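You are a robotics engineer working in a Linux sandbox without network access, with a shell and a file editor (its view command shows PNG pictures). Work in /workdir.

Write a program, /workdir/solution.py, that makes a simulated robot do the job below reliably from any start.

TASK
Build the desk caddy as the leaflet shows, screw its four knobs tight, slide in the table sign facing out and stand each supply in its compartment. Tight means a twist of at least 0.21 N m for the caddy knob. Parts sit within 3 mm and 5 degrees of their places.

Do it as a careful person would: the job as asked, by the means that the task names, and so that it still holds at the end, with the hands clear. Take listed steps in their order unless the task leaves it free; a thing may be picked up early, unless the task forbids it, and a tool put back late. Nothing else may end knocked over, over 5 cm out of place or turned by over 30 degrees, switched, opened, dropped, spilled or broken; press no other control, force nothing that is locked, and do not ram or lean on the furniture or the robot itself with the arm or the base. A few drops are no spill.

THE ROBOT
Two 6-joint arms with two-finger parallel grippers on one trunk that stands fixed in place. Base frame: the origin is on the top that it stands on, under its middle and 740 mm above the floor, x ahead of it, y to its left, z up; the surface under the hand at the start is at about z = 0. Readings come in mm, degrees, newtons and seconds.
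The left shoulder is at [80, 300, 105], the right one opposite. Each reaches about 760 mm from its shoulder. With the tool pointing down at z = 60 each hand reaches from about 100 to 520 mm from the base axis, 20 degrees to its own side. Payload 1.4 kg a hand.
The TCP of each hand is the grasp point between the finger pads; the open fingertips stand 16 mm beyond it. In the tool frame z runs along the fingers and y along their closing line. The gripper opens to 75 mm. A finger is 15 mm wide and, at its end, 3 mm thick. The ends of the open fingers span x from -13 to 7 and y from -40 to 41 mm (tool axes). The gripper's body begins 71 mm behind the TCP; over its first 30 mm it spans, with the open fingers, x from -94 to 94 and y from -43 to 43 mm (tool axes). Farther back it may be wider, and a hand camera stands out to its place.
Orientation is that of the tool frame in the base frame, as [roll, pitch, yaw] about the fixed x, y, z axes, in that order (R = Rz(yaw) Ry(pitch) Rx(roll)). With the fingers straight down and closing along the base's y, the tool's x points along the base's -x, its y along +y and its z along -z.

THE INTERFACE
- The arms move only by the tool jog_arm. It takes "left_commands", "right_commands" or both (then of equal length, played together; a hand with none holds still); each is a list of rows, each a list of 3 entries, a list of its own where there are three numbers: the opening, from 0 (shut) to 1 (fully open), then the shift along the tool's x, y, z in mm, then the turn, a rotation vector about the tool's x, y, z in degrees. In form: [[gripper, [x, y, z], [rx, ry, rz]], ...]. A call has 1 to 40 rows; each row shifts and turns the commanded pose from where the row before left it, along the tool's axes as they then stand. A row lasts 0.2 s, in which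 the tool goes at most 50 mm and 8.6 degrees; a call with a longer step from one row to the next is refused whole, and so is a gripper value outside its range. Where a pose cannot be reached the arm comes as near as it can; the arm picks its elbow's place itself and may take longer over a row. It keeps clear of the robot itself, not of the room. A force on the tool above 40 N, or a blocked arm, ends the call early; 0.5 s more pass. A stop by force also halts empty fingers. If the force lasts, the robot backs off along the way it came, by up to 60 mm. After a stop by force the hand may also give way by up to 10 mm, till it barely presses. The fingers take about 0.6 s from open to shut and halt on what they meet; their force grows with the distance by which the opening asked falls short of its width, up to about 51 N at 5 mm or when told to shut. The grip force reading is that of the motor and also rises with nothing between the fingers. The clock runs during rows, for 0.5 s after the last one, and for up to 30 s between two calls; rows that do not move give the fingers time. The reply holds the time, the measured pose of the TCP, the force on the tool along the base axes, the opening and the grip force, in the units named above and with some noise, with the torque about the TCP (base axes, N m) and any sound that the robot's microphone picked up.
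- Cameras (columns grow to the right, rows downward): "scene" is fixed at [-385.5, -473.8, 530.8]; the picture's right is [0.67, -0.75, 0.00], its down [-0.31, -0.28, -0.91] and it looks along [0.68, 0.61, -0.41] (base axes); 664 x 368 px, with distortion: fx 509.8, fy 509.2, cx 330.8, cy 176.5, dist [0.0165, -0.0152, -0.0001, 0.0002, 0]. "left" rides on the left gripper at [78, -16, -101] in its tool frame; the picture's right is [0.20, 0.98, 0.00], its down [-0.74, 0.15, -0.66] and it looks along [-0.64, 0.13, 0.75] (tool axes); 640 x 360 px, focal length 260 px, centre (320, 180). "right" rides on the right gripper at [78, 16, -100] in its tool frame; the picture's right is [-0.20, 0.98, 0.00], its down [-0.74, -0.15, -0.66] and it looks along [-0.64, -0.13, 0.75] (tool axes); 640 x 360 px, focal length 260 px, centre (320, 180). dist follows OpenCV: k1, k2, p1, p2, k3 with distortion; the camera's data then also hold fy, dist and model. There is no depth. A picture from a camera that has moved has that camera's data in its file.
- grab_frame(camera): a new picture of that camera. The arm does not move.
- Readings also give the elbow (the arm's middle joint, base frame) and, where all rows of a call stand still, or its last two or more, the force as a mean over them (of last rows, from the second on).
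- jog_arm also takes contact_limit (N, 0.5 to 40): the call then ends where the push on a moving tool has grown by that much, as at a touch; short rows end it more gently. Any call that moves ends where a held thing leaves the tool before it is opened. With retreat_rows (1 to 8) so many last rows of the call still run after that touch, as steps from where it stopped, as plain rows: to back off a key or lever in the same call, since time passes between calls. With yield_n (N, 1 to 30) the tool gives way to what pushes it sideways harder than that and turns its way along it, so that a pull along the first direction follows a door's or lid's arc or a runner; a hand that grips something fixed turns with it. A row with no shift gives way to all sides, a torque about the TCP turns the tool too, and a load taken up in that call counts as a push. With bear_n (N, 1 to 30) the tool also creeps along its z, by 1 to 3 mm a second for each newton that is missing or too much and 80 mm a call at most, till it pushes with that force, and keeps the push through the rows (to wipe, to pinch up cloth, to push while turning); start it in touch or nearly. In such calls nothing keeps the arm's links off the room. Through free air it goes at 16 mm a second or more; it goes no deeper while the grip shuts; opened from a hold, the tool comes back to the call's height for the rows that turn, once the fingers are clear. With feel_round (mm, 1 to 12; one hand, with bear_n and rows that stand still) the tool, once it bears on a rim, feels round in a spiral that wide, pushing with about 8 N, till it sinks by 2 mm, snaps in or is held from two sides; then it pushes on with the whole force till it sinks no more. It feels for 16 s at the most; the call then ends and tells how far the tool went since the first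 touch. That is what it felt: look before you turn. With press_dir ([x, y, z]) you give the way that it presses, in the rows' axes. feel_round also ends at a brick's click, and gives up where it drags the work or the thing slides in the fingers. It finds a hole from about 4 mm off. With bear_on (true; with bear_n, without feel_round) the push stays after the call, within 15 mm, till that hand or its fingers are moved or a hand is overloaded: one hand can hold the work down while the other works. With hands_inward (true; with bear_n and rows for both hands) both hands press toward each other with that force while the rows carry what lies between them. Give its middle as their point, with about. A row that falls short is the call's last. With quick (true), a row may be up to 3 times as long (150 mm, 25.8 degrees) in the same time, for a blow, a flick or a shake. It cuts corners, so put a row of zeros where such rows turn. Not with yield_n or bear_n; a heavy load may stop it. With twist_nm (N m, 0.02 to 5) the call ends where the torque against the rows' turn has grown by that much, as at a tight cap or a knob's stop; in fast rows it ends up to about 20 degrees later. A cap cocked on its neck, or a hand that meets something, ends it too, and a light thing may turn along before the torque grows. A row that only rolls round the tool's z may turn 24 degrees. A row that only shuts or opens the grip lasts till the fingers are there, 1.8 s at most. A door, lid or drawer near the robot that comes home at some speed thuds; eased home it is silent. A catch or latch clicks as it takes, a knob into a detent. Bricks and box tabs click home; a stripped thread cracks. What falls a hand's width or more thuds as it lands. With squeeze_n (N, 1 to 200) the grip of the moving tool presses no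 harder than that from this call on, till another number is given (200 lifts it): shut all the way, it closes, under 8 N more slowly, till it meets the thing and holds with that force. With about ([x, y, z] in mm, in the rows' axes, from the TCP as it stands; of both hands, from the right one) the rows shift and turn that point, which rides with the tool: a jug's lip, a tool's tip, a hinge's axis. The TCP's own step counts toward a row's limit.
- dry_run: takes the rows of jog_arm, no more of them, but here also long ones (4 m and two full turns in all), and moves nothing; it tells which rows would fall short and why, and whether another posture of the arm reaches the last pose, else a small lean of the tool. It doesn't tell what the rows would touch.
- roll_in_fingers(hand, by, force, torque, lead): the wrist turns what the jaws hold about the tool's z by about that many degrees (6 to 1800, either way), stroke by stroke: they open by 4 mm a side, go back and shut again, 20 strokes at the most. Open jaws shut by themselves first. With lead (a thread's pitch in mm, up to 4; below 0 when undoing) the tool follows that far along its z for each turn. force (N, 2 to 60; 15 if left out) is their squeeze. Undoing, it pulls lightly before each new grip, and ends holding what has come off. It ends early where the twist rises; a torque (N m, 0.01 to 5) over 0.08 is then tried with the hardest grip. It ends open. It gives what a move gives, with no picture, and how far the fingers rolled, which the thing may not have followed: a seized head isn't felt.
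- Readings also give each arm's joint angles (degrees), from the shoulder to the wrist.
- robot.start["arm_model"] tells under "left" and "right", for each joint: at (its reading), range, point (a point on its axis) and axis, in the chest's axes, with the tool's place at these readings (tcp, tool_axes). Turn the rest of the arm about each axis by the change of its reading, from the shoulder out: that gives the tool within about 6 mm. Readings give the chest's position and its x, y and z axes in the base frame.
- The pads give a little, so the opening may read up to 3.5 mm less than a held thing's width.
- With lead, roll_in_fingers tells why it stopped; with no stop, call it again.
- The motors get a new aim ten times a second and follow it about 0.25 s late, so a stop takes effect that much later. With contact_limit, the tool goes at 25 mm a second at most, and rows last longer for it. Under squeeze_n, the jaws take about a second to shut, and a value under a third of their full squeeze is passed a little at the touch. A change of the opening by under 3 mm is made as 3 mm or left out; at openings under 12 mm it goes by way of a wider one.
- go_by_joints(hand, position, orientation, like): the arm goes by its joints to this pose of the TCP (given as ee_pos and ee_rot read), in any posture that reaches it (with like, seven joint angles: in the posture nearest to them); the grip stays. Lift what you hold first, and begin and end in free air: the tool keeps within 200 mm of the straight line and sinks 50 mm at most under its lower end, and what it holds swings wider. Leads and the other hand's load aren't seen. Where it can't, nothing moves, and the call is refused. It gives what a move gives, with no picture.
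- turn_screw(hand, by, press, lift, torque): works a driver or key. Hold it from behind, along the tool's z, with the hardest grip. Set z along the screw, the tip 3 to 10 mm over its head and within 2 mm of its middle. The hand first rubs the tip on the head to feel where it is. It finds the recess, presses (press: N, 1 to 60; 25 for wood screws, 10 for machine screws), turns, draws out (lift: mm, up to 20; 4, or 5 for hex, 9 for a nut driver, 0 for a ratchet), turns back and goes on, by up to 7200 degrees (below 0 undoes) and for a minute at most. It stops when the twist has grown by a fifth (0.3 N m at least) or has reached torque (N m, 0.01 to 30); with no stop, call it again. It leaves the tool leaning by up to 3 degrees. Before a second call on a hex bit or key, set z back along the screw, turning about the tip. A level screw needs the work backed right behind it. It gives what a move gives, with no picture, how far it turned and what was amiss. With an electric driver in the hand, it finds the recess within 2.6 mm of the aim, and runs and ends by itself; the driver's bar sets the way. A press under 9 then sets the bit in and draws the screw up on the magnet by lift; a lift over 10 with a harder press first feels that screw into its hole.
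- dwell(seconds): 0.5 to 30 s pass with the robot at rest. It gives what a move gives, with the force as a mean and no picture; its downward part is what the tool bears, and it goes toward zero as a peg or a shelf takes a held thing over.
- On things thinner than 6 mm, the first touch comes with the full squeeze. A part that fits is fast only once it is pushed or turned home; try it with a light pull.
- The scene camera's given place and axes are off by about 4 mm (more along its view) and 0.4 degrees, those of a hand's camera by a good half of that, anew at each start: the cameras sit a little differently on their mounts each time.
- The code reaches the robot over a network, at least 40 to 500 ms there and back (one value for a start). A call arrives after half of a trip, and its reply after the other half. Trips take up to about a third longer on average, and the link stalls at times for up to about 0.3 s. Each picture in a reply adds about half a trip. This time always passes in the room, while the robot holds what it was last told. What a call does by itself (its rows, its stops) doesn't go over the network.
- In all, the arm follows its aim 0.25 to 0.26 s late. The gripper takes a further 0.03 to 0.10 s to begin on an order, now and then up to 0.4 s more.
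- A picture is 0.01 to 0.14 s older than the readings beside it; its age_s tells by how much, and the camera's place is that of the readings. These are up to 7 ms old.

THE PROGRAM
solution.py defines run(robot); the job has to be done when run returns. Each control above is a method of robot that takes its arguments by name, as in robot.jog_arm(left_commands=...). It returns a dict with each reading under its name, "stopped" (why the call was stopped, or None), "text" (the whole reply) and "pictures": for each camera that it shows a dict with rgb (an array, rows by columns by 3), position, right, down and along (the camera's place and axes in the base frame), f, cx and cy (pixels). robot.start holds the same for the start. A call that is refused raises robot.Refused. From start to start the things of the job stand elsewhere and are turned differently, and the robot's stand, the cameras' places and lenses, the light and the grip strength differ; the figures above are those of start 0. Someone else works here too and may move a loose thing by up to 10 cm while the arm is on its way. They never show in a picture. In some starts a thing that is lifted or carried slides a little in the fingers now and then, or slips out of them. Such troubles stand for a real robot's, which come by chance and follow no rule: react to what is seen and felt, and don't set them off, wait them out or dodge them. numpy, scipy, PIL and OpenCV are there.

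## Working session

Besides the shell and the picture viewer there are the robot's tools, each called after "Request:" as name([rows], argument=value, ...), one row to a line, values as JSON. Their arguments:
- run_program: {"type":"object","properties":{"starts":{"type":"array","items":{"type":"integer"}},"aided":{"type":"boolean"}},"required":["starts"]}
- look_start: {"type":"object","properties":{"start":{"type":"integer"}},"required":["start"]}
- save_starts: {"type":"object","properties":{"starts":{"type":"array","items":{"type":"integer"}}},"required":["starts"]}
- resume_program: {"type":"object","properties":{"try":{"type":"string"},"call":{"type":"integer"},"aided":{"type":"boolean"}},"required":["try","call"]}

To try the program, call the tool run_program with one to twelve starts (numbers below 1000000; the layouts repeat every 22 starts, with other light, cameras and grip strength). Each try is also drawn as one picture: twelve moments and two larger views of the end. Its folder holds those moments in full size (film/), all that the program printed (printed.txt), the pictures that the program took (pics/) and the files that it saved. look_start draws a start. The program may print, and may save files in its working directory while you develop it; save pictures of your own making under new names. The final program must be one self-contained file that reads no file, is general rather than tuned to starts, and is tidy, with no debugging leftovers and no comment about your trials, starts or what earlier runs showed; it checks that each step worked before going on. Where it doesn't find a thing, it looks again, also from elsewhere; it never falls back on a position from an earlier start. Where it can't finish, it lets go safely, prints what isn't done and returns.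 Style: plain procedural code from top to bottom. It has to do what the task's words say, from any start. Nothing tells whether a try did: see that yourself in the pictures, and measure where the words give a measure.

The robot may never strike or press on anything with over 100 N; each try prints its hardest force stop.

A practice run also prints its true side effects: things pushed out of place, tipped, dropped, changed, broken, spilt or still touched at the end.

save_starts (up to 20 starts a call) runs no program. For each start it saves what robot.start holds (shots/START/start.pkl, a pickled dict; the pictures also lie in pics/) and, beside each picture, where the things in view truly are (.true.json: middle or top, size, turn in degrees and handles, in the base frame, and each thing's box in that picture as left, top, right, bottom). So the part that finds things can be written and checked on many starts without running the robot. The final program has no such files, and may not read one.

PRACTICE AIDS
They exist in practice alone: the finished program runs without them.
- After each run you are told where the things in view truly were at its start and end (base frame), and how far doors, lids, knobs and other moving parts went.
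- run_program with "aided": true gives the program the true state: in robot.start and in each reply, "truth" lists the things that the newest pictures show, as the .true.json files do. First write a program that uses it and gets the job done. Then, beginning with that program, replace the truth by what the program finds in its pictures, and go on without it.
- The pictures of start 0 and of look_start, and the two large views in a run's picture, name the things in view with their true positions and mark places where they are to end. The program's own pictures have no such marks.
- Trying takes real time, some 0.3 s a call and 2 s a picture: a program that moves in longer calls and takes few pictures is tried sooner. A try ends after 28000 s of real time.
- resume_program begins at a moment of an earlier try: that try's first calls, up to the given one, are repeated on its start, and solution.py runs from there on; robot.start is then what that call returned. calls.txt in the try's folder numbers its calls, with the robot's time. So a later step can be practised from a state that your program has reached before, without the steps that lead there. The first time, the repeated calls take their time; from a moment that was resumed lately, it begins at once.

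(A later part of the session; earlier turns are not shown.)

```bash
cd /workdir && cat src/f_survey.py src/g_finding.py src/h_skills.py src/z_main.py
```

```text
# ---------------------------------------------------------------- finding everything on the table

def table_places(step):
    """A grid over the part of the table that the arms may reach."""
    return np.stack(np.meshgrid(np.arange(-100, 721, step), np.arange(-1000, 1061, step), [0.0], indexing="ij"), -1)[:, :, 0]


def seen_at(view, image, points):
    """The image's values where these points appear."""
    return sample(image, project(view, points.reshape(-1, 3)).reshape(-1, points.shape[-2], 2)).reshape(points.shape[:-1])


def widened(view, colour, pixels):
    return cv2.dilate(view["like"][colour].astype(np.float32), np.ones((pixels, pixels)))


def base_guesses(views):
    """Poses at which a view shows a wooden square with the four stripes round it, the best first."""
    guesses, places = [], table_places(10).reshape(-1, 3)
    inner = np.array([(x, y, FLOOR) for x in (-40, 0, 40) for y in (-40, 0, 40)])
    stripe = np.array([(x, y, FLOOR) for x in (-22, 0, 22) for y in (-54, -63, -72)])
    for view in views:
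        sight = sight_of(view["camera"], view["free"], places)
        near = np.flatnonzero((sight > 0.15) & (places[:, X] < 480))
        near = near[seen_at(view, view["like"][WOOD], places[near, None] + inner).mean(1) > 0.5] if len(near) else near
        if len(near):
            poses = (pose(places[near])[:, None] @ pose(R=spin(Z, np.arange(0, 360.0, 10))))[:800].reshape(-1, 4, 4)
            stripes = [seen_at(view, widened(view, colour, 5), apply(poses @ upright(0, 0, 0, 90 * k), stripe))
                       for k, colour in enumerate((RED, YELLOW, GREEN, BLUE))]
            scores = np.reshape(stripes, (4, -1, 3, 3)).max(3).mean((0, 2))
            scores *= seen_at(view, view["like"][WOOD], apply(poses, inner)).mean(1)
            guesses.append((scores.max() * sight[near[scores.argmax() // 36]] ** 0.2, poses[scores.argmax()], view))
    return sorted(guesses, key=lambda guess: -guess[0])


def nearest_hands(job, place):
    return sorted(job["hands"], key=lambda hand: np.linalg.norm(arm_root(hand) - place))


def places_near(hand, radius):
    places = table_places(45).reshape(-1, 3)
    return places[(np.linalg.norm(places - arm_root(hand), axis=1) < radius) & (places[:, X] < 560)]


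def get_bearings(job):
    """Looks over the table with both hands, finds the base and calibrates on it; returns the views."""
    views, sightings = [], []
    for hand in SIDE:
        first = look(job, hand)
        park(job, hand)
        measure_mount(job, [first, look(job, hand)])
        set_opening(job, hand, 0)
    for _ in range(3):
        for hand in SIDE:
            views += look_over(job, hand, places_near(hand, 680), 8, [v for v in views if v["hand"] == hand])
            park(job, hand)
        for score, job["caddy"]["pose"], view in base_guesses(views)[:6]:
            note("base guess", score, job["caddy"]["pose"][:2, 3], yaw_of(job["caddy"]["pose"]))
            if sight_base(job, view, sightings, 18):
                break
        if sightings:
            break
    else:
        raise RuntimeError("the base is nowhere to be seen")
    job["caddy"]["state"] = "loose"
    for hand in nearest_hands(job, job["caddy"]["pose"][:3, 3]):
        if not calibrate(job, hand, sightings, views):
            job["hands"].remove(hand)
        park(job, hand)
    for view in views:
        place_camera(job, view)
    return [view for view in views if view["hand"] in job["hands"]]


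def table_share(views, points):
    """For each point, how much of the sight of it goes through to the bare table."""
    sight, table = np.zeros((2, len(points)))
    for view in views:
        weight = clear_sight(view, points)
        weight = weight ** 2 * (weight > 0.04)
        sight, table = sight + weight, table + weight * view["like"][TABLE][nearest_pixels(view, points)]
    return table / (sight + 1e-9)


def map_room(job, views):
    """Notes where the table is bare, and where the leaflets and the walls begin."""
    for view in views:
        note_cover(job, view)
    places = table_places(10)
    x, y = places[:, 0, X], places[0, :, Y]
    job["bare"] = table_share(views, places.reshape(-1, 3)).reshape(len(x), len(y)) > 0.15
    covered = ~ndimage.binary_opening(job["bare"], np.ones((3, 3))) & (x > NEAREST_LEAFLET)[:, None]
    far = np.where(ndimage.binary_opening(covered, np.ones((7, 9))), x[:, None], x[-1]).min(0) - 5
    job["far edge"], job["back wall"] = (y, ndimage.minimum_filter1d(far, 5)), np.percentile(far, 85)
    lanes = y[job["bare"][x < NEAREST_LEAFLET].mean(0) > 0.25]
    job["side edges"] = (lanes.min(initial=-NEAREST_WALL), lanes.max(initial=NEAREST_WALL))


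def note_cover(job, view):
    """Notes for each pixel how far off the nearest known thing is that covers it."""
    view["cover"] = np.full(view["rgb"].shape[:2], 1e4, np.float32)
    middles = [(apply(inv(view["camera"]) @ t["pose"], t["model"]["points"].mean(0)), t) for t in standing_things(job)]
    for middle, thing in sorted(middles, key=lambda m: -m[0][Z]):
        if middle[Z] > 80:
            outline = project(view, apply(thing["pose"], thing["model"]["points"])).astype(np.int32)
            cv2.fillConvexPoly(view["cover"], cv2.convexHull(outline), float(middle[Z]))


def clear_sight(view, points):
    """How well the view shows each point, where no known thing is in the way."""
    depth = apply(inv(view["camera"]), points)[..., Z]
    return sight_of(view["camera"], view["free"], points) * (depth < view["cover"][nearest_pixels(view, points)])


def agreement(views, poses, marks, colours):
    """For each pose, how well the views agree that these marks have one of these colours."""
    points = apply(poses, np.array(marks, float))
    sight, match = np.full(points.shape[:2], 0.1), np.zeros(points.shape[:2])
    for view in views:
        near = np.flatnonzero(sight_of(view["camera"], view["free"], points[:, 0]) > 0.06)
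        weight = clear_sight(view, points[near].reshape(-1, 3)).reshape(-1, len(marks))
        image = np.max([widened(view, colour, 4) for colour in colours], 0)
        sight[near] += weight
        match[near] += weight * image[nearest_pixels(view, points[near])].T
    return (match / sight).mean(1)


def is_vacant(job, places):
    """Which of these places on the table are not taken by anything known."""
    spots = places[:, None] * [1, 1, 0] + [0, 0, 8]
    return np.min([gap_to_room(job, spots, 0)] + [gap_to_thing(t, spots, 8) for t in standing_things(job)], 0) > 0


def likely_poses(job, views, thing):
    """Where the thing may be, the best first: its colours are there and not round about."""
    marks, colours, (reach, _, top) = thing["marks"], thing["colours"], thing["model"]["bounds"][1]
    places = table_places(6).reshape(-1, 3)
    places = places[is_vacant(job, places)]
    first = agreement(views, pose(places) @ thing["rest"], marks[(marks[:, :2] == 0).all(1)], colours)
    first -= agreement(views, pose(places + [0, 0, top + 15]), [(0, 0, 0)], colours) / 2
    places = places[np.argsort(-first)[:max(1, min(700, (first > 0.2).sum()))]]
    poses = (pose(places)[:, None] @ turned(thing["rest"], range(0, 360, 10) if has_heading(thing) else [0])).reshape(-1, 4, 4)
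    about = [*(spin(Z, np.arange(0, 360.0, 90)) @ [reach + 14, 0, 0.7 * top]), (0, 0, top + 14)]
    scores = agreement(views, poses, marks, colours) - agreement(views, poses, about, colours)
    if thing["rack"]:
        scores *= ramp(agreement(views, poses, RACK_MARKS, [BROWN]), -0.1, 0.5)
    found = []
    while len(found) < 5 + thing["count"] and scores.max() > 0.15:
        found.append(poses[scores.argmax()])
        note("likely", thing["name"], scores.max(), found[-1][:2, 3], yaw_of(found[-1]))
        scores[np.linalg.norm((poses - found[-1])[:, :2, 3], axis=1) < 35] = 0
    return found


def confirm(job, views, thing):
    """Fits the thing to the views that show its supposed place best; tells how well they bear it out."""
    corners, marks = apply(thing["pose"], np.array(thing["model"]["bounds"])), apply(thing["pose"], thing["marks"])
    sights = np.array([sight_of(v["camera"], v["free"], corners).min() * (clear_sight(v, marks) > 0).mean() for v in views])
    places, matches = [], []
    for n in np.argsort(-sights)[:min(6, (sights > 0.06).sum())]:
        matches.append(locate(job, views[n], thing, 12))
        if matches[-1]:
            places.append(thing["pose"][:3, 3].copy())
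            thing["pose"] = levelled(pose(np.median(places, 0), thing["pose"][:3, :3]), thing["rest"])
    note("confirm", thing["name"], thing["pose"][:2, 3], np.array(matches))
    return sum(sorted(matches)[-3:]) / np.clip(len(matches), 1.3, 3)


def find(job, views, things):
    """Looks in the views for those of these like things that are lost."""
    for view in views:
        note_cover(job, view)
    for rest in things[0]["rests"]:
        lost, candidates = [t for t in things if t["state"] == "lost"], []
        for guess in likely_poses(job, views, dict(lost[0], rest=rest)) if lost else []:
            for turn in (0, 180)[:1 + (len(lost[0]["signs"]) == 2)]:
                seen = dict(lost[0], rest=rest, pose=turned(guess, turn), signs=0 * lost[0]["signs"], state="loose")
                candidates.append((confirm(job, views, seen), seen))
        for match, seen in sorted(candidates, key=lambda c: -c[0]):
            if lost and match > 0.45 and is_vacant(job, seen["pose"][None, :3, 3])[0]:
                lost.pop(0).update(seen)
                note("found", seen["name"], match, seen["pose"][:3, 3], yaw_of(seen["pose"]), seen["signs"])


# ---------------------------------------------------------------- picking up

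def pick(job, hand, thing, grasp, width, squeeze=200):
    """Takes a standing thing with this grasp; width is the opening on the way in."""
    job["opening"][hand] = width
    travel(job, hand, joints_to_reach(job, hand, thing["pose"] @ grasp @ pose([0, 0, -70])))
    if not locate(job, look(job, hand), thing, 30):
        return False
    lags, way_in = [], (thing["pose"] @ grasp)[:3, Z]
    for _ in range(4):
        approach(job, hand, thing["pose"] @ grasp @ pose([0, 0, -22]), lags, -12 * way_in)
        view = look(job, hand)
        if not locate(job, view, thing):
            return False
        miss = offset(thing["pose"] @ grasp @ pose([0, 0, -22]), view["tool"])
        note("pick miss", miss, lags[-1][0])
        if (np.abs(miss) < [2, 1.6, 5, 1.5, 1.5, 1.5]).all():
            break
    carry_on(job, hand, (22 - miss[Z]) * way_in)
    view = look(job, hand)
    locate(job, view, thing)
    note("at grasp", offset(thing["pose"] @ grasp, view["tool"]))
    held_width = set_opening(job, hand, 0, rest=6, squeeze_n=squeeze)
    note("width", held_width)
    step = offset(thing["pose"] @ grasp, view["tool"]) * [1, 0, 1, 0, 1, 0]
    thing.update(state="held", grip=inv(nudge(grasp, step)), fits=[])
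    thing["first grip"], job["held"][hand] = thing["grip"], thing
    carry_on(job, hand, [0, 0, 40])
    return locate_in_hand(job, look(job, hand), thing)


# ---------------------------------------------------------------- putting parts in

SEARCH = [(0, 0), (0, 0.7), (0, -0.7), (0.7, 0), (-0.7, 0), (0, 0), (0.7, 1.2), (-0.7, -1.2), (-0.7, 1.2), (0.7, -1.2), (1.4, 0), (-1.4, 0)]


def from_seat(job, hand, seat):
    """How far the held part is from its seat in the caddy, along and about the seat's axes."""
    return offset(job["caddy"]["pose"] @ seat, true_pose(job, hand) @ job["held"][hand]["grip"])


def line_up(job, hand, place, tolerance, lags):
    """Brings the held part to this place over the caddy, guided by the camera."""
    thing, caddy = job["held"][hand], job["caddy"]
    for attempt in range(8):
        approach(job, hand, caddy["pose"] @ place @ inv(thing["grip"]), lags, [0, 0, 10])
        view = look(job, hand)
        if not (locate(job, view, caddy) and locate_in_hand(job, view, thing)):
            return False
        miss = from_seat(job, hand, place)
        note("line up miss", miss, lags[-1][0])
        if (np.abs(miss) < np.array([tolerance, tolerance, 2.5, 0.9, 0.9, 0.6]) * (1 + attempt / 8)).all():
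            break
    return True


def lower_to(job, hand, seat, height):
    """Lowers the held part toward this height over its seat; tells how high it has come to rest."""
    aimed = offset(job["caddy"]["pose"] @ seat, true_pose(job, hand, job["aim"][hand]) @ job["held"][hand]["grip"])[Z]
    carry_on(job, hand, [0, 0, height - aimed + job["sag"]], mm=4)
    note("lower", height, from_seat(job, hand, seat), job["reading"][hand + "_wrist_force"])
    return from_seat(job, hand, seat)[Z]


def jiggle(job, hand, seat, size):
    """Shifts and turns the held part a little each way, to free it from an edge."""
    frame, start = job["caddy"]["pose"] @ seat, true_pose(job, hand, job["aim"][hand])
    steps = size * np.array([(1, 0, 0), (0, 1, 1), (-1, 0, 0), (0, -1, -1), (1, 0, -1), (-1, 0, 1), (0, 0, 0)])
    poses = [frame @ upright(x, y, 0, yaw) @ inv(frame) @ start for x, y, yaw in steps]
    drive(job, hand, joints_to_reach(job, hand, np.array(poses)))
    note("jiggle", from_seat(job, hand, seat))
    return from_seat(job, hand, seat)[Z]


def slide_down(job, hand, seat, start, end):
    """Leads the held part down between two heights, freeing it where it catches; tells whether it got there."""
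    for height in np.linspace(start, end, int((start - end) / 9) + 2)[1:]:
        reached = lower_to(job, hand, seat, height - 3 * (height == end))
        for size in (1.5, 2.5):
            if reached > height + (1.8 if height == end else 3.5):
                reached = jiggle(job, hand, seat, size)
        if reached > height + (1.8 if height == end else 3.5):
            return False
    return True


def insert(job, hand, seat, entry, end, tolerance):
    """Feels for the mouth of the seat, entry above it, and slides the held part down to the height end."""
    thing, lags = job["held"][hand], []
    travel(job, hand, joints_to_reach(job, hand, job["caddy"]["pose"] @ raised(seat, entry + 20) @ inv(thing["grip"])))
    for x, y in SEARCH:
        if not line_up(job, hand, raised(seat @ upright(x, y), entry + 3), tolerance, lags):
            return False
        job["sag"] = true_pose(job, hand, job["aim"][hand])[Z, 3] - true_pose(job, hand)[Z, 3]
        if lower_to(job, hand, seat, entry - 7) < entry - 3.5 and slide_down(job, hand, seat, entry - 7, end):
            return True
        lower_to(job, hand, seat, entry + 10)
        locate_in_hand(job, look(job, hand), thing)
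    return False


def let_go(job, hand, wider=16, back=50):
    """Takes the push off, opens the fingers and draws them back."""
    carry_on(job, hand, [0, 0, true_pose(job, hand)[Z, 3] - true_pose(job, hand, job["aim"][hand])[Z, 3] + job["sag"]])
    set_opening(job, hand, job["reading"][hand + "_gripper_width"] + wider, rest=3)
    job["held"][hand] = None
    carry_on(job, hand, [0, 0, back], mm=15)


def build_in(job, thing, seat):
    thing.update(state="built", seat=seat)
    built = [(t["model"], t["seat"]) for t in job["things"] if t["state"] == "built"]
    job["caddy"]["model"] = joined([(BASE, np.eye(4))] + built)


def new_job(robot):
    job = dict(robot=robot, reading=robot.start, things=[], random=np.random.default_rng(0),
               error={hand: np.zeros(9) for hand in SIDE}, held=dict.fromkeys(SIDE), aim={}, opening={}, mount={},
               tint=dict.fromkeys(SIDE, USUAL_TINT))
    job.update({"far edge": ([0], [NEAREST_LEAFLET]), "back wall": 600, "side edges": (-NEAREST_WALL, NEAREST_WALL), "floor": 125})
    job["hands"], job["caddy"] = list(SIDE), dict(name="caddy", model=BASE, rest=np.eye(4), signs=np.zeros(1), rack=False, state="lost")
    job["things"] = [job["caddy"]] + [dict(kind, state="lost") for kind in KINDS for _ in range(kind["count"])]
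    for hand in SIDE:
        picture = robot.start["pictures"][hand]
        axes = Rotation.from_matrix(np.array([picture["right"], picture["down"], picture["along"]]).T).as_matrix()
        job["mount"][hand] = inv(read_pose(robot.start, hand)) @ pose(picture["position"], axes)
        job["aim"][hand] = motor_joints(job, hand)
        job["opening"][hand] = 75
    return job
```

```bash
cd /workdir && cat dev/hooks.py dev/off.py tools/build.py dev/t1.py dev/t8.py dev/x8.py dev/x7.py dev/x6.py tools/pr.sh
```

```text
# ---- dev hooks
import pickle,time,base64,zlib,traceback
np.set_printoptions(precision=2,suppress=True,linewidth=190)
LOG=[];DEV=dict(calls=0,t0=time.time(),t=0,ck=[])
def note(*a):
    print(f"[{DEV['calls']} {DEV['t']:.0f}s]",*[round(float(x),2) if isinstance(x,(float,np.floating)) else x for x in a])
def strip(job): return {k:v for k,v in job.items() if k not in('robot','views')}
def checkpoint(job,name):
    j=strip(job);j['reading']={k:v for k,v in j['reading'].items() if k!='pictures'}
    pickle.dump(j,open(f"ck_{DEV['calls']}.pkl",'wb'));note('CHECKPOINT',name)
class Spy:
    Refused=None
    def __init__(s,robot): s.r=robot;s.start=robot.start;s.Refused=robot.Refused
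    def __getattr__(s,n):
        f=getattr(s.r,n)
        def g(**k):
            DEV['calls']+=1;r=f(**k);DEV['t']=r.get('t',DEV['t'])
            if r.get('truth') is not None: DEV['truth']=r['truth']
            if r.get('stopped'): note('STOPPED',n,r['stopped'][:150])
            LOG.append(('call',DEV['calls'],n,k,{a:b for a,b in r.items() if a!='pictures'}))
            return r
        return g
_look=look
def look(job,hand):
    v=_look(job,hand)
    LOG.append(('view',DEV['calls'],dict(png=cv2.imencode('.png',v['rgb'].astype(np.uint8))[1],f=v['focal'],c=v['centre'],hand=hand,tint=job['tint'][hand],free=v['free'],joints=v['joints'],width=job['reading'][hand+'_gripper_width'],tool=v['tool'],camera=v['camera'],
        things=[{k:(x.copy() if isinstance(x,np.ndarray) else x) for k,x in t.items() if k!='model'} for t in job['things']])))
    return v
_drive=drive
def drive(job,hand,path,rest=1,**o):
    a=job['aim'][hand].copy();q0=motor_joints(job,hand);r=_drive(job,hand,path,rest,**o)
    LOG.append(('drive',DEV['calls'],hand,a,np.array(path),q0,motor_joints(job,hand),o,r['stopped']));return r
def truth(name): return [(t['centre'],t.get('yaw'),t.get('tilt')) for t in DEV.get('truth',[]) if name in t['name']]
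def finish():
    pickle.dump(LOG,open('log.pkl','wb'));note('real time',time.time()-DEV['t0'])
def restore(robot):
    job=pickle.loads(zlib.decompress(base64.b64decode(STATE)));job['robot']=Spy(robot);job['views']=[];DEV['calls']=STATE_CALL;return job
import glob,sys,pickle
sys.path.insert(0,'/workdir/tools')
from mont import mont
for f in sorted(glob.glob('/workdir/src/*.py')): exec(compile(open(f).read(),f,'exec'))
np.set_printoptions(precision=2,suppress=True,linewidth=190)
def note(*a): print(*[round(float(x),2) if isinstance(x,(float,np.floating)) else x for x in a])
def checkpoint(*a): pass
def rundir(r): return sorted(glob.glob(f'/workdir/runs/{r}*'))[0]
def log(r): return pickle.load(open(rundir(r)+'/log.pkl','rb'))
def ck(r,c): return pickle.load(open(rundir(r)+f'/ck_{c}.pkl','rb'))
def toview(d):
    rgb=cv2.imdecode(d['png'],1);v=dict(rgb=rgb,like=colour_maps(rgb,d.get('tint',USUAL_TINT)),focal=d['f'],centre=d['c'],camera=d['camera'],hand=d['hand'],joints=d['joints'],tool=d['tool'],fingers=finger_model(d['width']),things=d['things'],width=d['width'])
    v['free']=d['free'] if 'free' in d else open_view(dict(mount={d['hand']:inv(d['tool'])@d['camera']},held={d['hand']:None}),d['hand'],d['width']);return v
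def views(r,calls=None): return {l[1]:toview(l[2]) for l in log(r) if l[0]=='view' and (calls is None or l[1] in calls)}
def draw(view,bodies=(),s=2,crop=None,gamma=.8):
    im=cv2.resize(np.clip(255*(view['rgb']/255)**gamma,0,255).astype(np.uint8)[...,::-1],None,fx=s,fy=s,interpolation=cv2.INTER_CUBIC)
    for n,b in enumerate(bodies):
        E=visible_edges(view,[b]+[c for c in bodies if c is not b]) if len(b['model']['points']) else None
        for p,N in zip((project(view,apply(b['pose'],E['points']))+.5)*s-.5,E['normals']):
            t=np.array([N[1],-N[0]])*s*.4;cv2.line(im,tuple(np.round((p-t)*8).astype(int)),tuple(np.round((p+t)*8).astype(int)),(255,0,255),1,cv2.LINE_AA,3)
    im=im[::-1,::-1].copy()
    if crop: x,y,a,b=crop;im=im[max(0,int((y-b)*s)):int((y+b)*s),max(0,int((x-a)*s)):int((x+a)*s)].copy()
    return im
def classes(view):
    pal=np.array([[120,160,120],[120,190,230],[30,70,140],[0,0,255],[0,255,255],[0,255,0],[255,0,0],[200,200,0],[255,255,255],[0,140,255],[255,0,160],[60,60,60],[0,0,0]],float)
    M=view['like'].astype(float);return (pal[M.argmax(0)]*M.max(0)[...,None]).astype(np.uint8)[::-1,::-1].copy()
class Fake:
    def __init__(s,n): s.start=pickle.load(open(f'/workdir/shots/{n}/start.pkl','rb'))
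def pfit(builder,p0,cases,rounds=4,prior=2.0,leeway=(3,3,3,2,2,2)):
    """cases: [view,pose,other bodies]; fits the builder's parameters and every pose"""
    from scipy.spatial import cKDTree
    p=np.array(p0,float);n=len(p)
    for it in range(rounds):
        M=builder(*p);P=[builder(*(p+.1*e)) for e in np.eye(n)];H=np.eye(n)/prior**2;g=(np.array(p0)-p)/prior**2;res=[]
        for c in cases:
            v=c[0];b=dict(model=M,pose=c[1]);B=[b]+c[2];fit(v,B,leeway,stages=ROUGH_TO_FINE[(0 if it==0 else 3):]);c[1]=b['pose']
            E=visible_edges(v,B);px=project(v,apply(b['pose'],E['points']));sh,cl=match_by_contrast(v,px,E,2.5 if it<rounds-2 else 1.5)
            w=cl/(1+(sh/.7)**2);J=[]
            def allpts(m):
                eye=apply(inv(b['pose']),v['camera'][:3,3]);pts=[m['points']];ds=[m['directions']]
                for x,y,r,z0,z1,_ in m['cylinders']:
                    dx,dy=eye[:2]-(x,y)
                    if np.hypot(dx,dy)>1.2*r and z1-z0>=2:
                        hs=spaced(z0,z1,m['step'])[:,None]*[0,0,1]
                        for a in np.arctan2(dy,dx)+np.arccos(r/np.hypot(dx,dy))*np.array([1,-1]): pts.append([x+r*np.cos(a),y+r*np.sin(a),0]+hs);ds.append(np.tile([0,0,1.],(len(hs),1)))
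                return np.vstack(pts),np.vstack(ds)
            A,D=allpts(M);d0=D[cKDTree(A).query(E['points'])[1]]
            for m in P:
                A2,D2=allpts(m);k=cKDTree(np.c_[A2,10*D2]).query(np.c_[E['points'],10*d0])[1];dl=A2[k]-E['points'];dl-=(dl*(d0+D2[k])/2).sum(1)[:,None]*(d0+D2[k])/2;dl[np.linalg.norm(dl,axis=1)>.3]=0
                J.append(((project(v,apply(b['pose'],E['points']+dl))-px)*E['normals']).sum(1)/.1)
            for e in np.eye(6): J.append(((project(v,apply(nudge(b['pose'],.01*e),E['points']))-px)*E['normals']).sum(1)/.01)
            J=np.array(J).T;A_=J.T@(J*w[:,None])*4;A_[n:,n:]+=np.diag(1/np.square(leeway));b_=J.T@(w*sh)*4
            K=A_[:n,n:]@np.linalg.inv(A_[n:,n:]);H+=A_[:n,:n]-K@A_[n:,:n];g+=b_[:n]-K@b_[n:];res.append(np.sqrt((w*sh**2).sum()/w.sum()))
        p=p+np.linalg.solve(H,g);print(p,'sd',np.sqrt(np.diag(np.linalg.inv(H))),'rms',np.mean(res).round(2))
    return p
def th(v,n): return next(t for t in v['things'] if t['name']==n)
def fing(v): return dict(model=v['fingers'],pose=v['tool'])
import json
def survey(r):
    job=pickle.load(open(sorted(glob.glob(rundir(r)+'/ck_*.pkl'))[0],'rb'));V=[]
    for c,v in views(r).items():
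        if v['width']<5 and v['joints'][3]<100 and v['hand'] in (job['hands'] if len(job['hands'])==2 else ['left']): v['call']=c;place_camera(job,v);V.append(v)
    job['tint']={}
    for h in {v['hand'] for v in V}: measure_tint(job,[v for v in V if v['hand']==h])
    return job,V
def true_things(n):
    out={}
    for f in glob.glob(f'/workdir/shots/{n}/**/*.true.json',recursive=True):
        d=json.load(open(f))
        for t in (d if isinstance(d,list) else d['things']): out[t['name'],tuple(np.round(t['centre']))]=t
    return list(out.values())
def ortho(V,step=2.5):
    P=table_places(step);F=P.reshape(-1,3);acc=np.zeros(P.shape);W=np.zeros(P.shape[:2])
    for v in V:
        w=(sight_of(v['camera'],v['free'],F).reshape(P.shape[:2]))**3;acc+=w[...,None]*sample(v['rgb'],project(v,P));W+=w
    return (acc/(W[...,None]+1e-9))[::-1,::-1,::-1].astype(np.uint8).copy()
def run_truth(r):
    out={}
    for l in log(r):
        if l[0]=='call':
            for t in l[4].get('truth') or []: out[t['name'],tuple(np.round(t['centre']))]=t
    return list(out.values())
def report(job,tr):
    pairs=[]
    for t in job['things']:
        key=t['name'].split()[0].replace('caddy','base');c=[u for u in tr if key in u['name'] and (key!='glue' or t['name'] in u['name'])]
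        if t['state']=='lost': print('  LOST',t['name'],[u['centre'] for u in c]);continue
        if not c: print('  ?',t['name'],t['pose'][:2,3]);continue
        pairs.append((t,min(c,key=lambda u:np.linalg.norm(t['pose'][:2,3]-u['centre'][:2]))))
    A=np.array([t['pose'][:3,3] for t,u in pairs]);B=np.array([u['centre'] for t,u in pairs])
    x=least_squares(lambda x:(apply(upright(x[0],x[1],0,x[2]),A)-B)[:,:2].ravel(),[0,0,0.],loss='cauchy',f_scale=4).x;D=np.linalg.norm((apply(upright(x[0],x[1],0,x[2]),A)-B)[:,:2],axis=1);print('  frame',x,'median',np.median(D).round(1))
    for (t,u),d in zip(pairs,D):
        a=wrap(yaw_of(t['pose'])+x[2]-u['yaw'],360 if len(t['signs'])>1 else 180) if has_heading(t) else 0
        if d>10 or abs(a)>8: print('  OFF',t['name'],t['pose'][:2,3],u['centre'],round(d),round(a),t['signs'])
import sys,glob,zlib,base64
# build.py [dev/exp.py [RUNDIR CALL]]  -> solution.py ; without arguments the clean final file
src=''.join(open(f).read() for f in sorted(glob.glob('/workdir/src/*.py')))
if len(sys.argv)>1:
    src+='\n'+open('/workdir/dev/hooks.py').read()
    if len(sys.argv)>2:
        d=glob.glob(f'/workdir/runs/{sys.argv[2]}*')[0]
        src+=f"\nSTATE_CALL={sys.argv[3]}\nSTATE='{base64.b64encode(zlib.compress(open(f'{d}/ck_{sys.argv[3]}.pkl','rb').read())).decode()}'\n"
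    else: src+='\nSTATE=None\n'
    src+=open(sys.argv[1]).read()
    src+='''
def run(robot):
    try: main(robot)
    except Exception: traceback.print_exc(file=__import__('sys').stdout)
    finally: finish()
'''
else:
    import re
    src=re.sub(r'(?m)^ *(note|checkpoint)\(.*\n','',src).rstrip()+'\n'
compile(src,'solution.py','exec');open('/workdir/solution.py','w').write(src);print(len(src.splitlines()),'lines')
exec(open('/workdir/dev/off.py').read())
import time
def drive(job,hand,path,rest=1,**o):
    global ROWS
    ROWS+=len(path)+4
    if len(path):
        job['aim'][hand]=path[-1];T=tool_at(hand,path[-1]);job['reading']=dict(job['reading'],**{hand+'_ee_pos':T[:3,3],hand+'_ee_rot':Rotation.from_matrix(T[:3,:3]).as_euler('xyz',degrees=True)})
    job['reading'][hand+'_gripper_width']=job['opening'][hand];job['reading']['stopped']=None
    return job['reading']
def look(job,hand):
    v=dict(hand=hand,joints=motor_joints(job,hand),free=open_view(job,hand,job['opening'][hand]));place_camera(job,v);return v
ROWS=0
job=new_job(Fake(0));job['reading']=dict(job['reading']);V=[]
for h in SIDE: park(job,h);set_opening(job,h,0)
for h in SIDE:
    t=time.time();W=look_over(job,h,places_near(h,680),8);park(job,h);V+=W;print(h,len(W),time.time()-t,ROWS)
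    for v in W: print(v['joints'].round(),v['camera'][:3,3].round(),v['camera'][:3,2])
P=table_places(10);S=np.array([sight_of(v['camera'],v['free'],P.reshape(-1,3)) for v in V])
a=np.clip(S.sum(0),0,1).reshape(P.shape[:2])[::-1,::-1];b=np.clip((S>.1).sum(0)/4,0,1).reshape(P.shape[:2])[::-1,::-1]
cv2.imwrite('/workdir/v/a.png',cv2.resize((np.vstack([a,b])*255).astype(np.uint8),None,fx=4,fy=4,interpolation=0))
exec(open('/workdir/dev/off.py').read())
import time
_n=note
def note(*a):
    if len(sys.argv)>3 and any(k in ' '.join(map(str,a[:2])) for k in sys.argv[3:]): _n(*a)
for n in map(int,sys.argv[2].split(',')):
    job,V=survey(f'{sys.argv[1]}_start{n}');t0=time.time();map_room(job,V)
    job['caddy'].update(rack=False,rest=np.eye(4),signs=np.zeros(1));job['things']=[job['caddy']]+[dict(k,state='lost') for k in KINDS for _ in range(k['count'])]
    for k in KINDS: find(job,V,[t for t in job['things'] if t['name']==k['name']])
    print(n,len(V),'views',round(time.time()-t0),'s');report(job,run_truth(f'{sys.argv[1]}_start{n}'))
def main(robot):
    job=new_job(Spy(robot))
    try: get_bearings(job)
    finally:
        print(job['hands'],job['error'],job['caddy'].get('pose',np.eye(4))[:2,3]);checkpoint(job,'end')
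def main(robot):
    job=restore(robot);relink(job);hand='left';t=job['held'][hand];t['model']=WALL[RED];s=WALL_SEATS['red'];c=job['caddy'];rng=np.random.default_rng(1);entry=62.6
    far=-np.sign(t['grip'][0,0])
    travel(job,hand,joints_to_reach(job,hand,c['pose']@raised(s,entry+20)@inv(t['grip'])))
    def place(A,x,y,z,tilt,yaw): return s@pose([A*(47.5+x),y,entry+z],spin(Z,yaw)@spin(Y,A*tilt))@pose([-A*47.5,0,0])
    def go(A,keys,err,lag):
        """keys: (x,y,z,tilt,yaw,rows)"""
        P=[]
        for a,b in zip(keys,keys[1:]):
            for v in np.linspace(a[:5],b[:5],b[5]+1)[1:]: P.append(c['pose']@place(A,*(v+err))@inv(t['grip']))
        r=drive(job,hand,joints_to_reach(job,hand,np.array(P))+lag)
        Q=apply(inv(c['pose']@s)@true_pose(job,hand)@t['grip'],np.array([[47.5*A,0,0],[-47.5*A,0,0]]))
        note('   x',Q[0,0]*A-47.5,'y',Q[:,1],'z',Q[:,2]-entry,r[hand+'_wrist_force']);return Q[:,2]-entry
    errs=[(0,0,0),(1.3,1.2,.6),(-1.3,-1.2,.6),(1.3,-1.2,-.6),(-1.3,1.2,-.6)]
    for trial in range(15):
        kind=trial%3;ex,ey,ea=errs[trial//3];A=far if kind==1 else -far;err=np.array([ex*A,ey,0,0,ea]);lags=[]
        k0=(0,0,3,0,0,0) if kind==0 else (-2,0,3,5,0,0)
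        for k in range(2):
            approach(job,hand,c['pose']@place(A,*(np.array(k0[:5])+err))@inv(t['grip']),lags,[0,0,10])
            if k==0: v=look(job,hand);locate(job,v,c);locate_in_hand(job,v,t)
        lag=np.mean([l for l,_ in lags],0);note('TRIAL',kind,errs[trial//3])
        if kind==0:
            n=36;sp=[(r*np.cos(a),r*np.sin(a),-5,0,1.2*np.sin(a*1.37)*r/3,1) for r,a in zip(np.linspace(1.5,4,n),np.linspace(0,8*np.pi,n))]
            k1=(0,0,-5,0,0,2);go(A,[k0,k1],err,lag);k2=(0,0,-5,0,0,1);go(A,[k1]+sp+[k2],err,lag);z=go(A,[k2,(0,0,-9,0,0,1)],err,lag)
        else:
            k1=(-2,0,-5,5,0,2);go(A,[k0,k1],err,lag)
            k2=(-2,0,-5,5,0,4);go(A,[k1,(-2,4,-5,5,0,4),(-2,-4,-5,5,0,8),k2],err,lag)
            k3=(1.5,0,-7,0,0,4);go(A,[k2,(2,0,-7,5,0,2),k3],err,lag)
            k4=(1,0,-7,0,0,4);go(A,[k3,(1.5,0,-7,0,3,4),(1.5,0,-7,0,-3,8),k4],err,lag)
            z=go(A,[k4,(0,0,-9,0,0,1)],err,lag)
        note('RESULT',kind,'IN' if z.mean()<-5 else 'no',truth('red'));carry_on(job,hand,[0,0,25])
def main(robot):
    job=restore(robot);relink(job);hand='left';c=job['caddy']
    for n,m in dict(sign=SIGN,crayons=CRAYONS,stick=STICK,pencils=PENCILS,bottle=BOTTLE).items(): T_(job,n)['model']=m
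    SEARCH.extend(SEARCH)
    t,s=do(job,hand,'red',plate_grasps(50,centre=True,y=2.3),[WALL_SEATS['red']],62.6);done(job,hand,t,s,'red')
    G=[pose([0,0,41],spin(Z,y)@spin(Y,-t)@DOWN)@pose([-2,0,-17]) for y in (0,180) for t in (-15,0,15,30)]
    try:
        t,s=do(job,hand,'sign',G,[upright(0,-58.6,21)],51,13,width=22);done(job,hand,t,s,'sign')
    except Exception:
        traceback.print_exc(file=__import__('sys').stdout);return
    for n,z,w,x,y in (('crayons',86,41,-1,-1),('bottle',82,38,1,1),('pencils',92,35,-1,1),('stick',92,30,1,-1)):
        G=[grasp_at([0,0,z],y_,t) for y_ in range(0,360,15) for t in (0,15,30,45)]
        t=T_(job,n);o=options(job,hand,t,G,[upright(25*x,25*y,10,a) for a in range(0,360,30)],62,c['pose'],w+20)[0];note('PLAN',n,np.array(o[:3]),np.degrees(np.arccos(-o[3][2,2])))
        assert pick(job,hand,t,o[3],w+20,15);assert insert(job,hand,o[4],62,0,1.5);done(job,hand,t,o[4],n[:5])
#!/bin/bash
# pr.sh RUN [grep -v pattern] : short print-out
grep -v -E "${2:-^$}" /workdir/runs/$(printf %03d $((10#$1)))_*/printed.txt | sed -E 's/(miss \[[^]]*\]) \[.*/\1/; s/  +/ /g; s/\[ /[/g; s/ \]/]/g' | cut -c1-170
```

```bash
cd /workdir; cat dev/stub0.py; ls runs | tail -30; ls shots | head -40
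```

```text
def stub(job):
    def add(name,model,x,y,z,yaw): job['things'].append(dict(name=name,model=model,pose=upright(x+5,y,z,yaw),height=z,state='loose'))
    job['caddy']['height']=0
    for i,(x,y,a) in enumerate([(234,522,33),(325,504,103),(297,580,-103),(320,632,33)]): add(f'post{i}',POST,x,y,0,a)
    for n,c,x in (('red',RED,206),('blue',BLUE,248),('yellow',YELLOW,292),('green',GREEN,336)): add(n,WALL[c],x,405,5,-90)
    add('lower',LOWER,255,45,5,-90);add('upper',UPPER,295,45,5,-90);add('sign',SIGN,190,45,5,-90)
    for i,(x,y) in enumerate([(404,351),(400,182),(140,-47),(373,-66)]): add(f'knob{i}',KNOB,x,y,0,0)
    add('crayons',CRAYONS,364,60,0,0);add('bottle',BOTTLE,73,125,0,0);add('stick',STICK,125,-156,0,0);add('pencils',PENCILS,219,-61,0,0)
    for t in list(job['things']):
        if t['height']==5: w=30 if t['name']=='sign' else 60;add('rack',make_model([(-w,w,-20,20,0,18,BROWN)]),t['pose'][0,3]-5,t['pose'][1,3],0,-90)
    job['far edge'][:]=450;job['far edge'][150+49:]=620;job['side edges']=(-800,1000)
def T_(job,n): return next(t for t in job['things'] if t['name']==n)
def relink(job):
    for t in job['things']:
        if t['name'].startswith('post'): t['model']=POST
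def best_grasp(job,hand,thing,grasps,seats,height):
    out=[]
    for g in grasps:
        for s in seats:
            P=np.array([thing['pose']@g,thing['pose']@g@pose([0,0,-70]),job['caddy']['pose']@s@g,job['caddy']['pose']@raised(s,height+15)@g])
            q=joints_to_reach(job,hand,P);r=joint_room(q).min()
            if r>2:
                c=clearance(job,hand,q,45,ignore=[thing,job['caddy']]).min();out.append((min(r,15)+min(c,10),r,c,g,s))
    b=max(out,key=lambda o:o[0]);note("grasp",np.array(b[:3]),yaw_of(b[4]));return b[3:]
POST_SEATS=[upright(x,y,POCKET_FLOOR,90*k) for k,(x,y) in enumerate(CORNERS)]
def rel(job,hand,seat):
    t=job['held'][hand];return offset(job['caddy']['pose']@seat,true_pose(job,hand)@t['grip'])
WALL_SEATS={n:upright(0,0,0,90*k)@upright(0,-54,10) for k,n in enumerate(('red','yellow','green','blue'))}
def put(job,hand,t,s,entry,tol=.6,err=(0,0,0),feel=3):
    travel(job,hand,joints_to_reach(job,hand,job['caddy']['pose']@raised(s,entry+20)@inv(t['grip'])))
    line_up(job,hand,s@upright(err[0],err[1],0,err[2]),entry+4,tol);checkpoint(job,'hover')
    h=rel(job,hand,s)[2]
    r=carry_on(job,hand,[0,0,entry-8-h],mm=3);note('down',rel(job,hand,s),r[hand+'_wrist_force'])
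    if rel(job,hand,s)[2]>entry-3:
        raise RuntimeError('not in')
    while rel(job,hand,s)[2]>8:
        h=rel(job,hand,s)[2];r=carry_on(job,hand,[0,0,-min(25,h-2)],mm=5);note(rel(job,hand,s),r[hand+'_wrist_force'])
        if rel(job,hand,s)[2]>h-3: raise RuntimeError('stuck')
    r=carry_on(job,hand,[0,0,-rel(job,hand,s)[2]-5],mm=3);note('end',rel(job,hand,s),r[hand+'_wrist_force'])
    set_opening(job,hand,job['reading'][hand+'_gripper_width']+16,rest=3);job['held'][hand]=None;build_in(job,t,s)
    carry_on(job,hand,[0,0,60],mm=20);locate(job,look(job,hand),job['caddy']);note(truth('base'),truth(t['name'].rstrip('0123')))
    checkpoint(job,'placed')
def turn(job,hand,angle):
    c=job['caddy'];out=[]
    for t in job['things']:
        if t['state']!='built': continue
        gs=[grasp_at([0,0,58],y) for y in (0,90,180,270)] if t['name'].startswith('post') else [grasp_at([0,0,62],y) for y in (0,180)]
        for g in gs:
            if t['name'].startswith('post') and any(u['state']=='built' and not u['name'].startswith('post') for u in job['things']): continue
            P=np.array([c['pose']@upright(0,0,0,a)@t['seat']@g for a in np.linspace(0,angle,12)]);P=np.vstack([P,raised(P[[0,-1]],50)])
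            q=joints_to_reach(job,hand,P);r=joint_room(q).min()
            if r>2: cl=clearance(job,hand,q,45,ignore=[c]).min();out.append((min(r,15)+min(cl,15),r,cl,t['seat']@g))
    b=max(out,key=lambda o:o[0]);note('turn',np.array(b[:3]));g=b[3];job['opening'][hand]=45
    travel(job,hand,joints_to_reach(job,hand,raised(c['pose']@g,50)));lags=[]
    for k in range(2): approach(job,hand,raised(c['pose']@g,25),lags,[0,0,10]);locate(job,look(job,hand),c)
    carry_on(job,hand,[0,0,-25]);note('w',set_opening(job,hand,0,rest=4))
    A=true_pose(job,hand,job['aim'][hand]);n=int(abs(angle)/4)+1
    r=drive(job,hand,joints_to_reach(job,hand,np.array([c['pose']@upright(0,0,0,a)@inv(c['pose'])@A for a in np.linspace(0,angle,n+1)[1:]])));note(r[hand+'_wrist_force'])
    set_opening(job,hand,45,rest=3);carry_on(job,hand,[0,0,50],mm=20);c['pose']=c['pose']@upright(0,0,0,angle);locate(job,look(job,hand),c,15);note(truth('base'))
def wig(job,hand,seat,steps,mm=2.5,rest=1):
    """steps: (dx,dy,dz,dyaw) in the seat's axes, about the seat's origin"""
    F=job['caddy']['pose']@seat;T=true_pose(job,hand,job['aim'][hand]);path=[]
    for dx,dy,dz,a in steps:
        N=F@upright(dx,dy,dz,a)@inv(F)@T;path.append(straight_path(job,hand,T,N,mm,1));T=N
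    return drive(job,hand,np.vstack(path),rest=rest)
def plate_grasps(z,xs=(0,),tilts=(0,15,30),centre=False):
    return [upright(x,0)@upright(0,0,0,y)@grasp_at([(0.4*t-8)*centre,0,z],0,t) for x in xs for y in (0,180) for t in tilts]
def options(job,hand,thing,grasps,seats,height,cpose,width=28):
    out=[]
    for g in grasps:
        for s in seats:
            P=np.array([thing['pose']@g,thing['pose']@g@pose([0,0,-70]),cpose@s@g,cpose@raised(s,height+20)@g])
            q=joints_to_reach(job,hand,P);r=joint_room(q).min()
            if r>4:
                c=clearance(job,hand,q,width,ignore=[thing,job['caddy']]+[t for t in job['things'] if t['name']=='rack']).min()
                if c>0: out.append((min(r,15)+min(c,10)-.2*np.degrees(np.arccos(-g[2,2])),r,c,g,s))
    return sorted(out,key=lambda o:-o[0])
def do(job,hand,name,grasps,seats,entry,end=0,tol=.8,width=28,squeeze=200):
    t=T_(job,name);c=job['caddy']
    for a in sorted(range(-120,121,15),key=abs):
        o=options(job,hand,t,grasps,seats,entry,c['pose']@upright(0,0,0,a),width)
        if o and o[0][1]>10: break
    if a: turn(job,hand,a)
    o=options(job,hand,t,grasps,seats,entry,c['pose'],width)[0];note('PLAN',name,a,np.array(o[:3]),yaw_of(o[4]),np.degrees(np.arccos(-o[3][2,2])))
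    assert pick(job,hand,t,o[3],width,squeeze);checkpoint(job,'picked '+name)
    assert insert(job,hand,o[4],entry,end,tol)
    return t,o[4]
def done(job,hand,t,s,name):
    let_go(job,hand);build_in(job,t,s);locate(job,look(job,hand),job['caddy']);note(truth('base'),truth(name));checkpoint(job,'placed '+name)
def plate_grasps(z,xs=(0,),tilts=(0,15,30),centre=False,y=0):
    return [upright(x,y)@upright(0,0,0,yaw)@grasp_at([(0.35*t-9)*centre,0,z],0,t) for x in xs for yaw in (0,180) for t in tilts]
002_start1
004_start0
005_start0
006_start0
007_start0
008_start1
009_start13
009_start5
009_start6
010_start0
011_start0
012_start0
013_start0
014_start0
015_start0
016_start0
017_start0
018_start0
019_start0
020_start0
021_start0
022_start0
023_start0
024_start0
025_start1
025_start17
025_start18
025_start3
025_start8
025_start9
0
1
10
11
12
13
14
15
16
17
18
19
2
20
21
22
23
3
30
4
44
5
52
6
7
8
9
```

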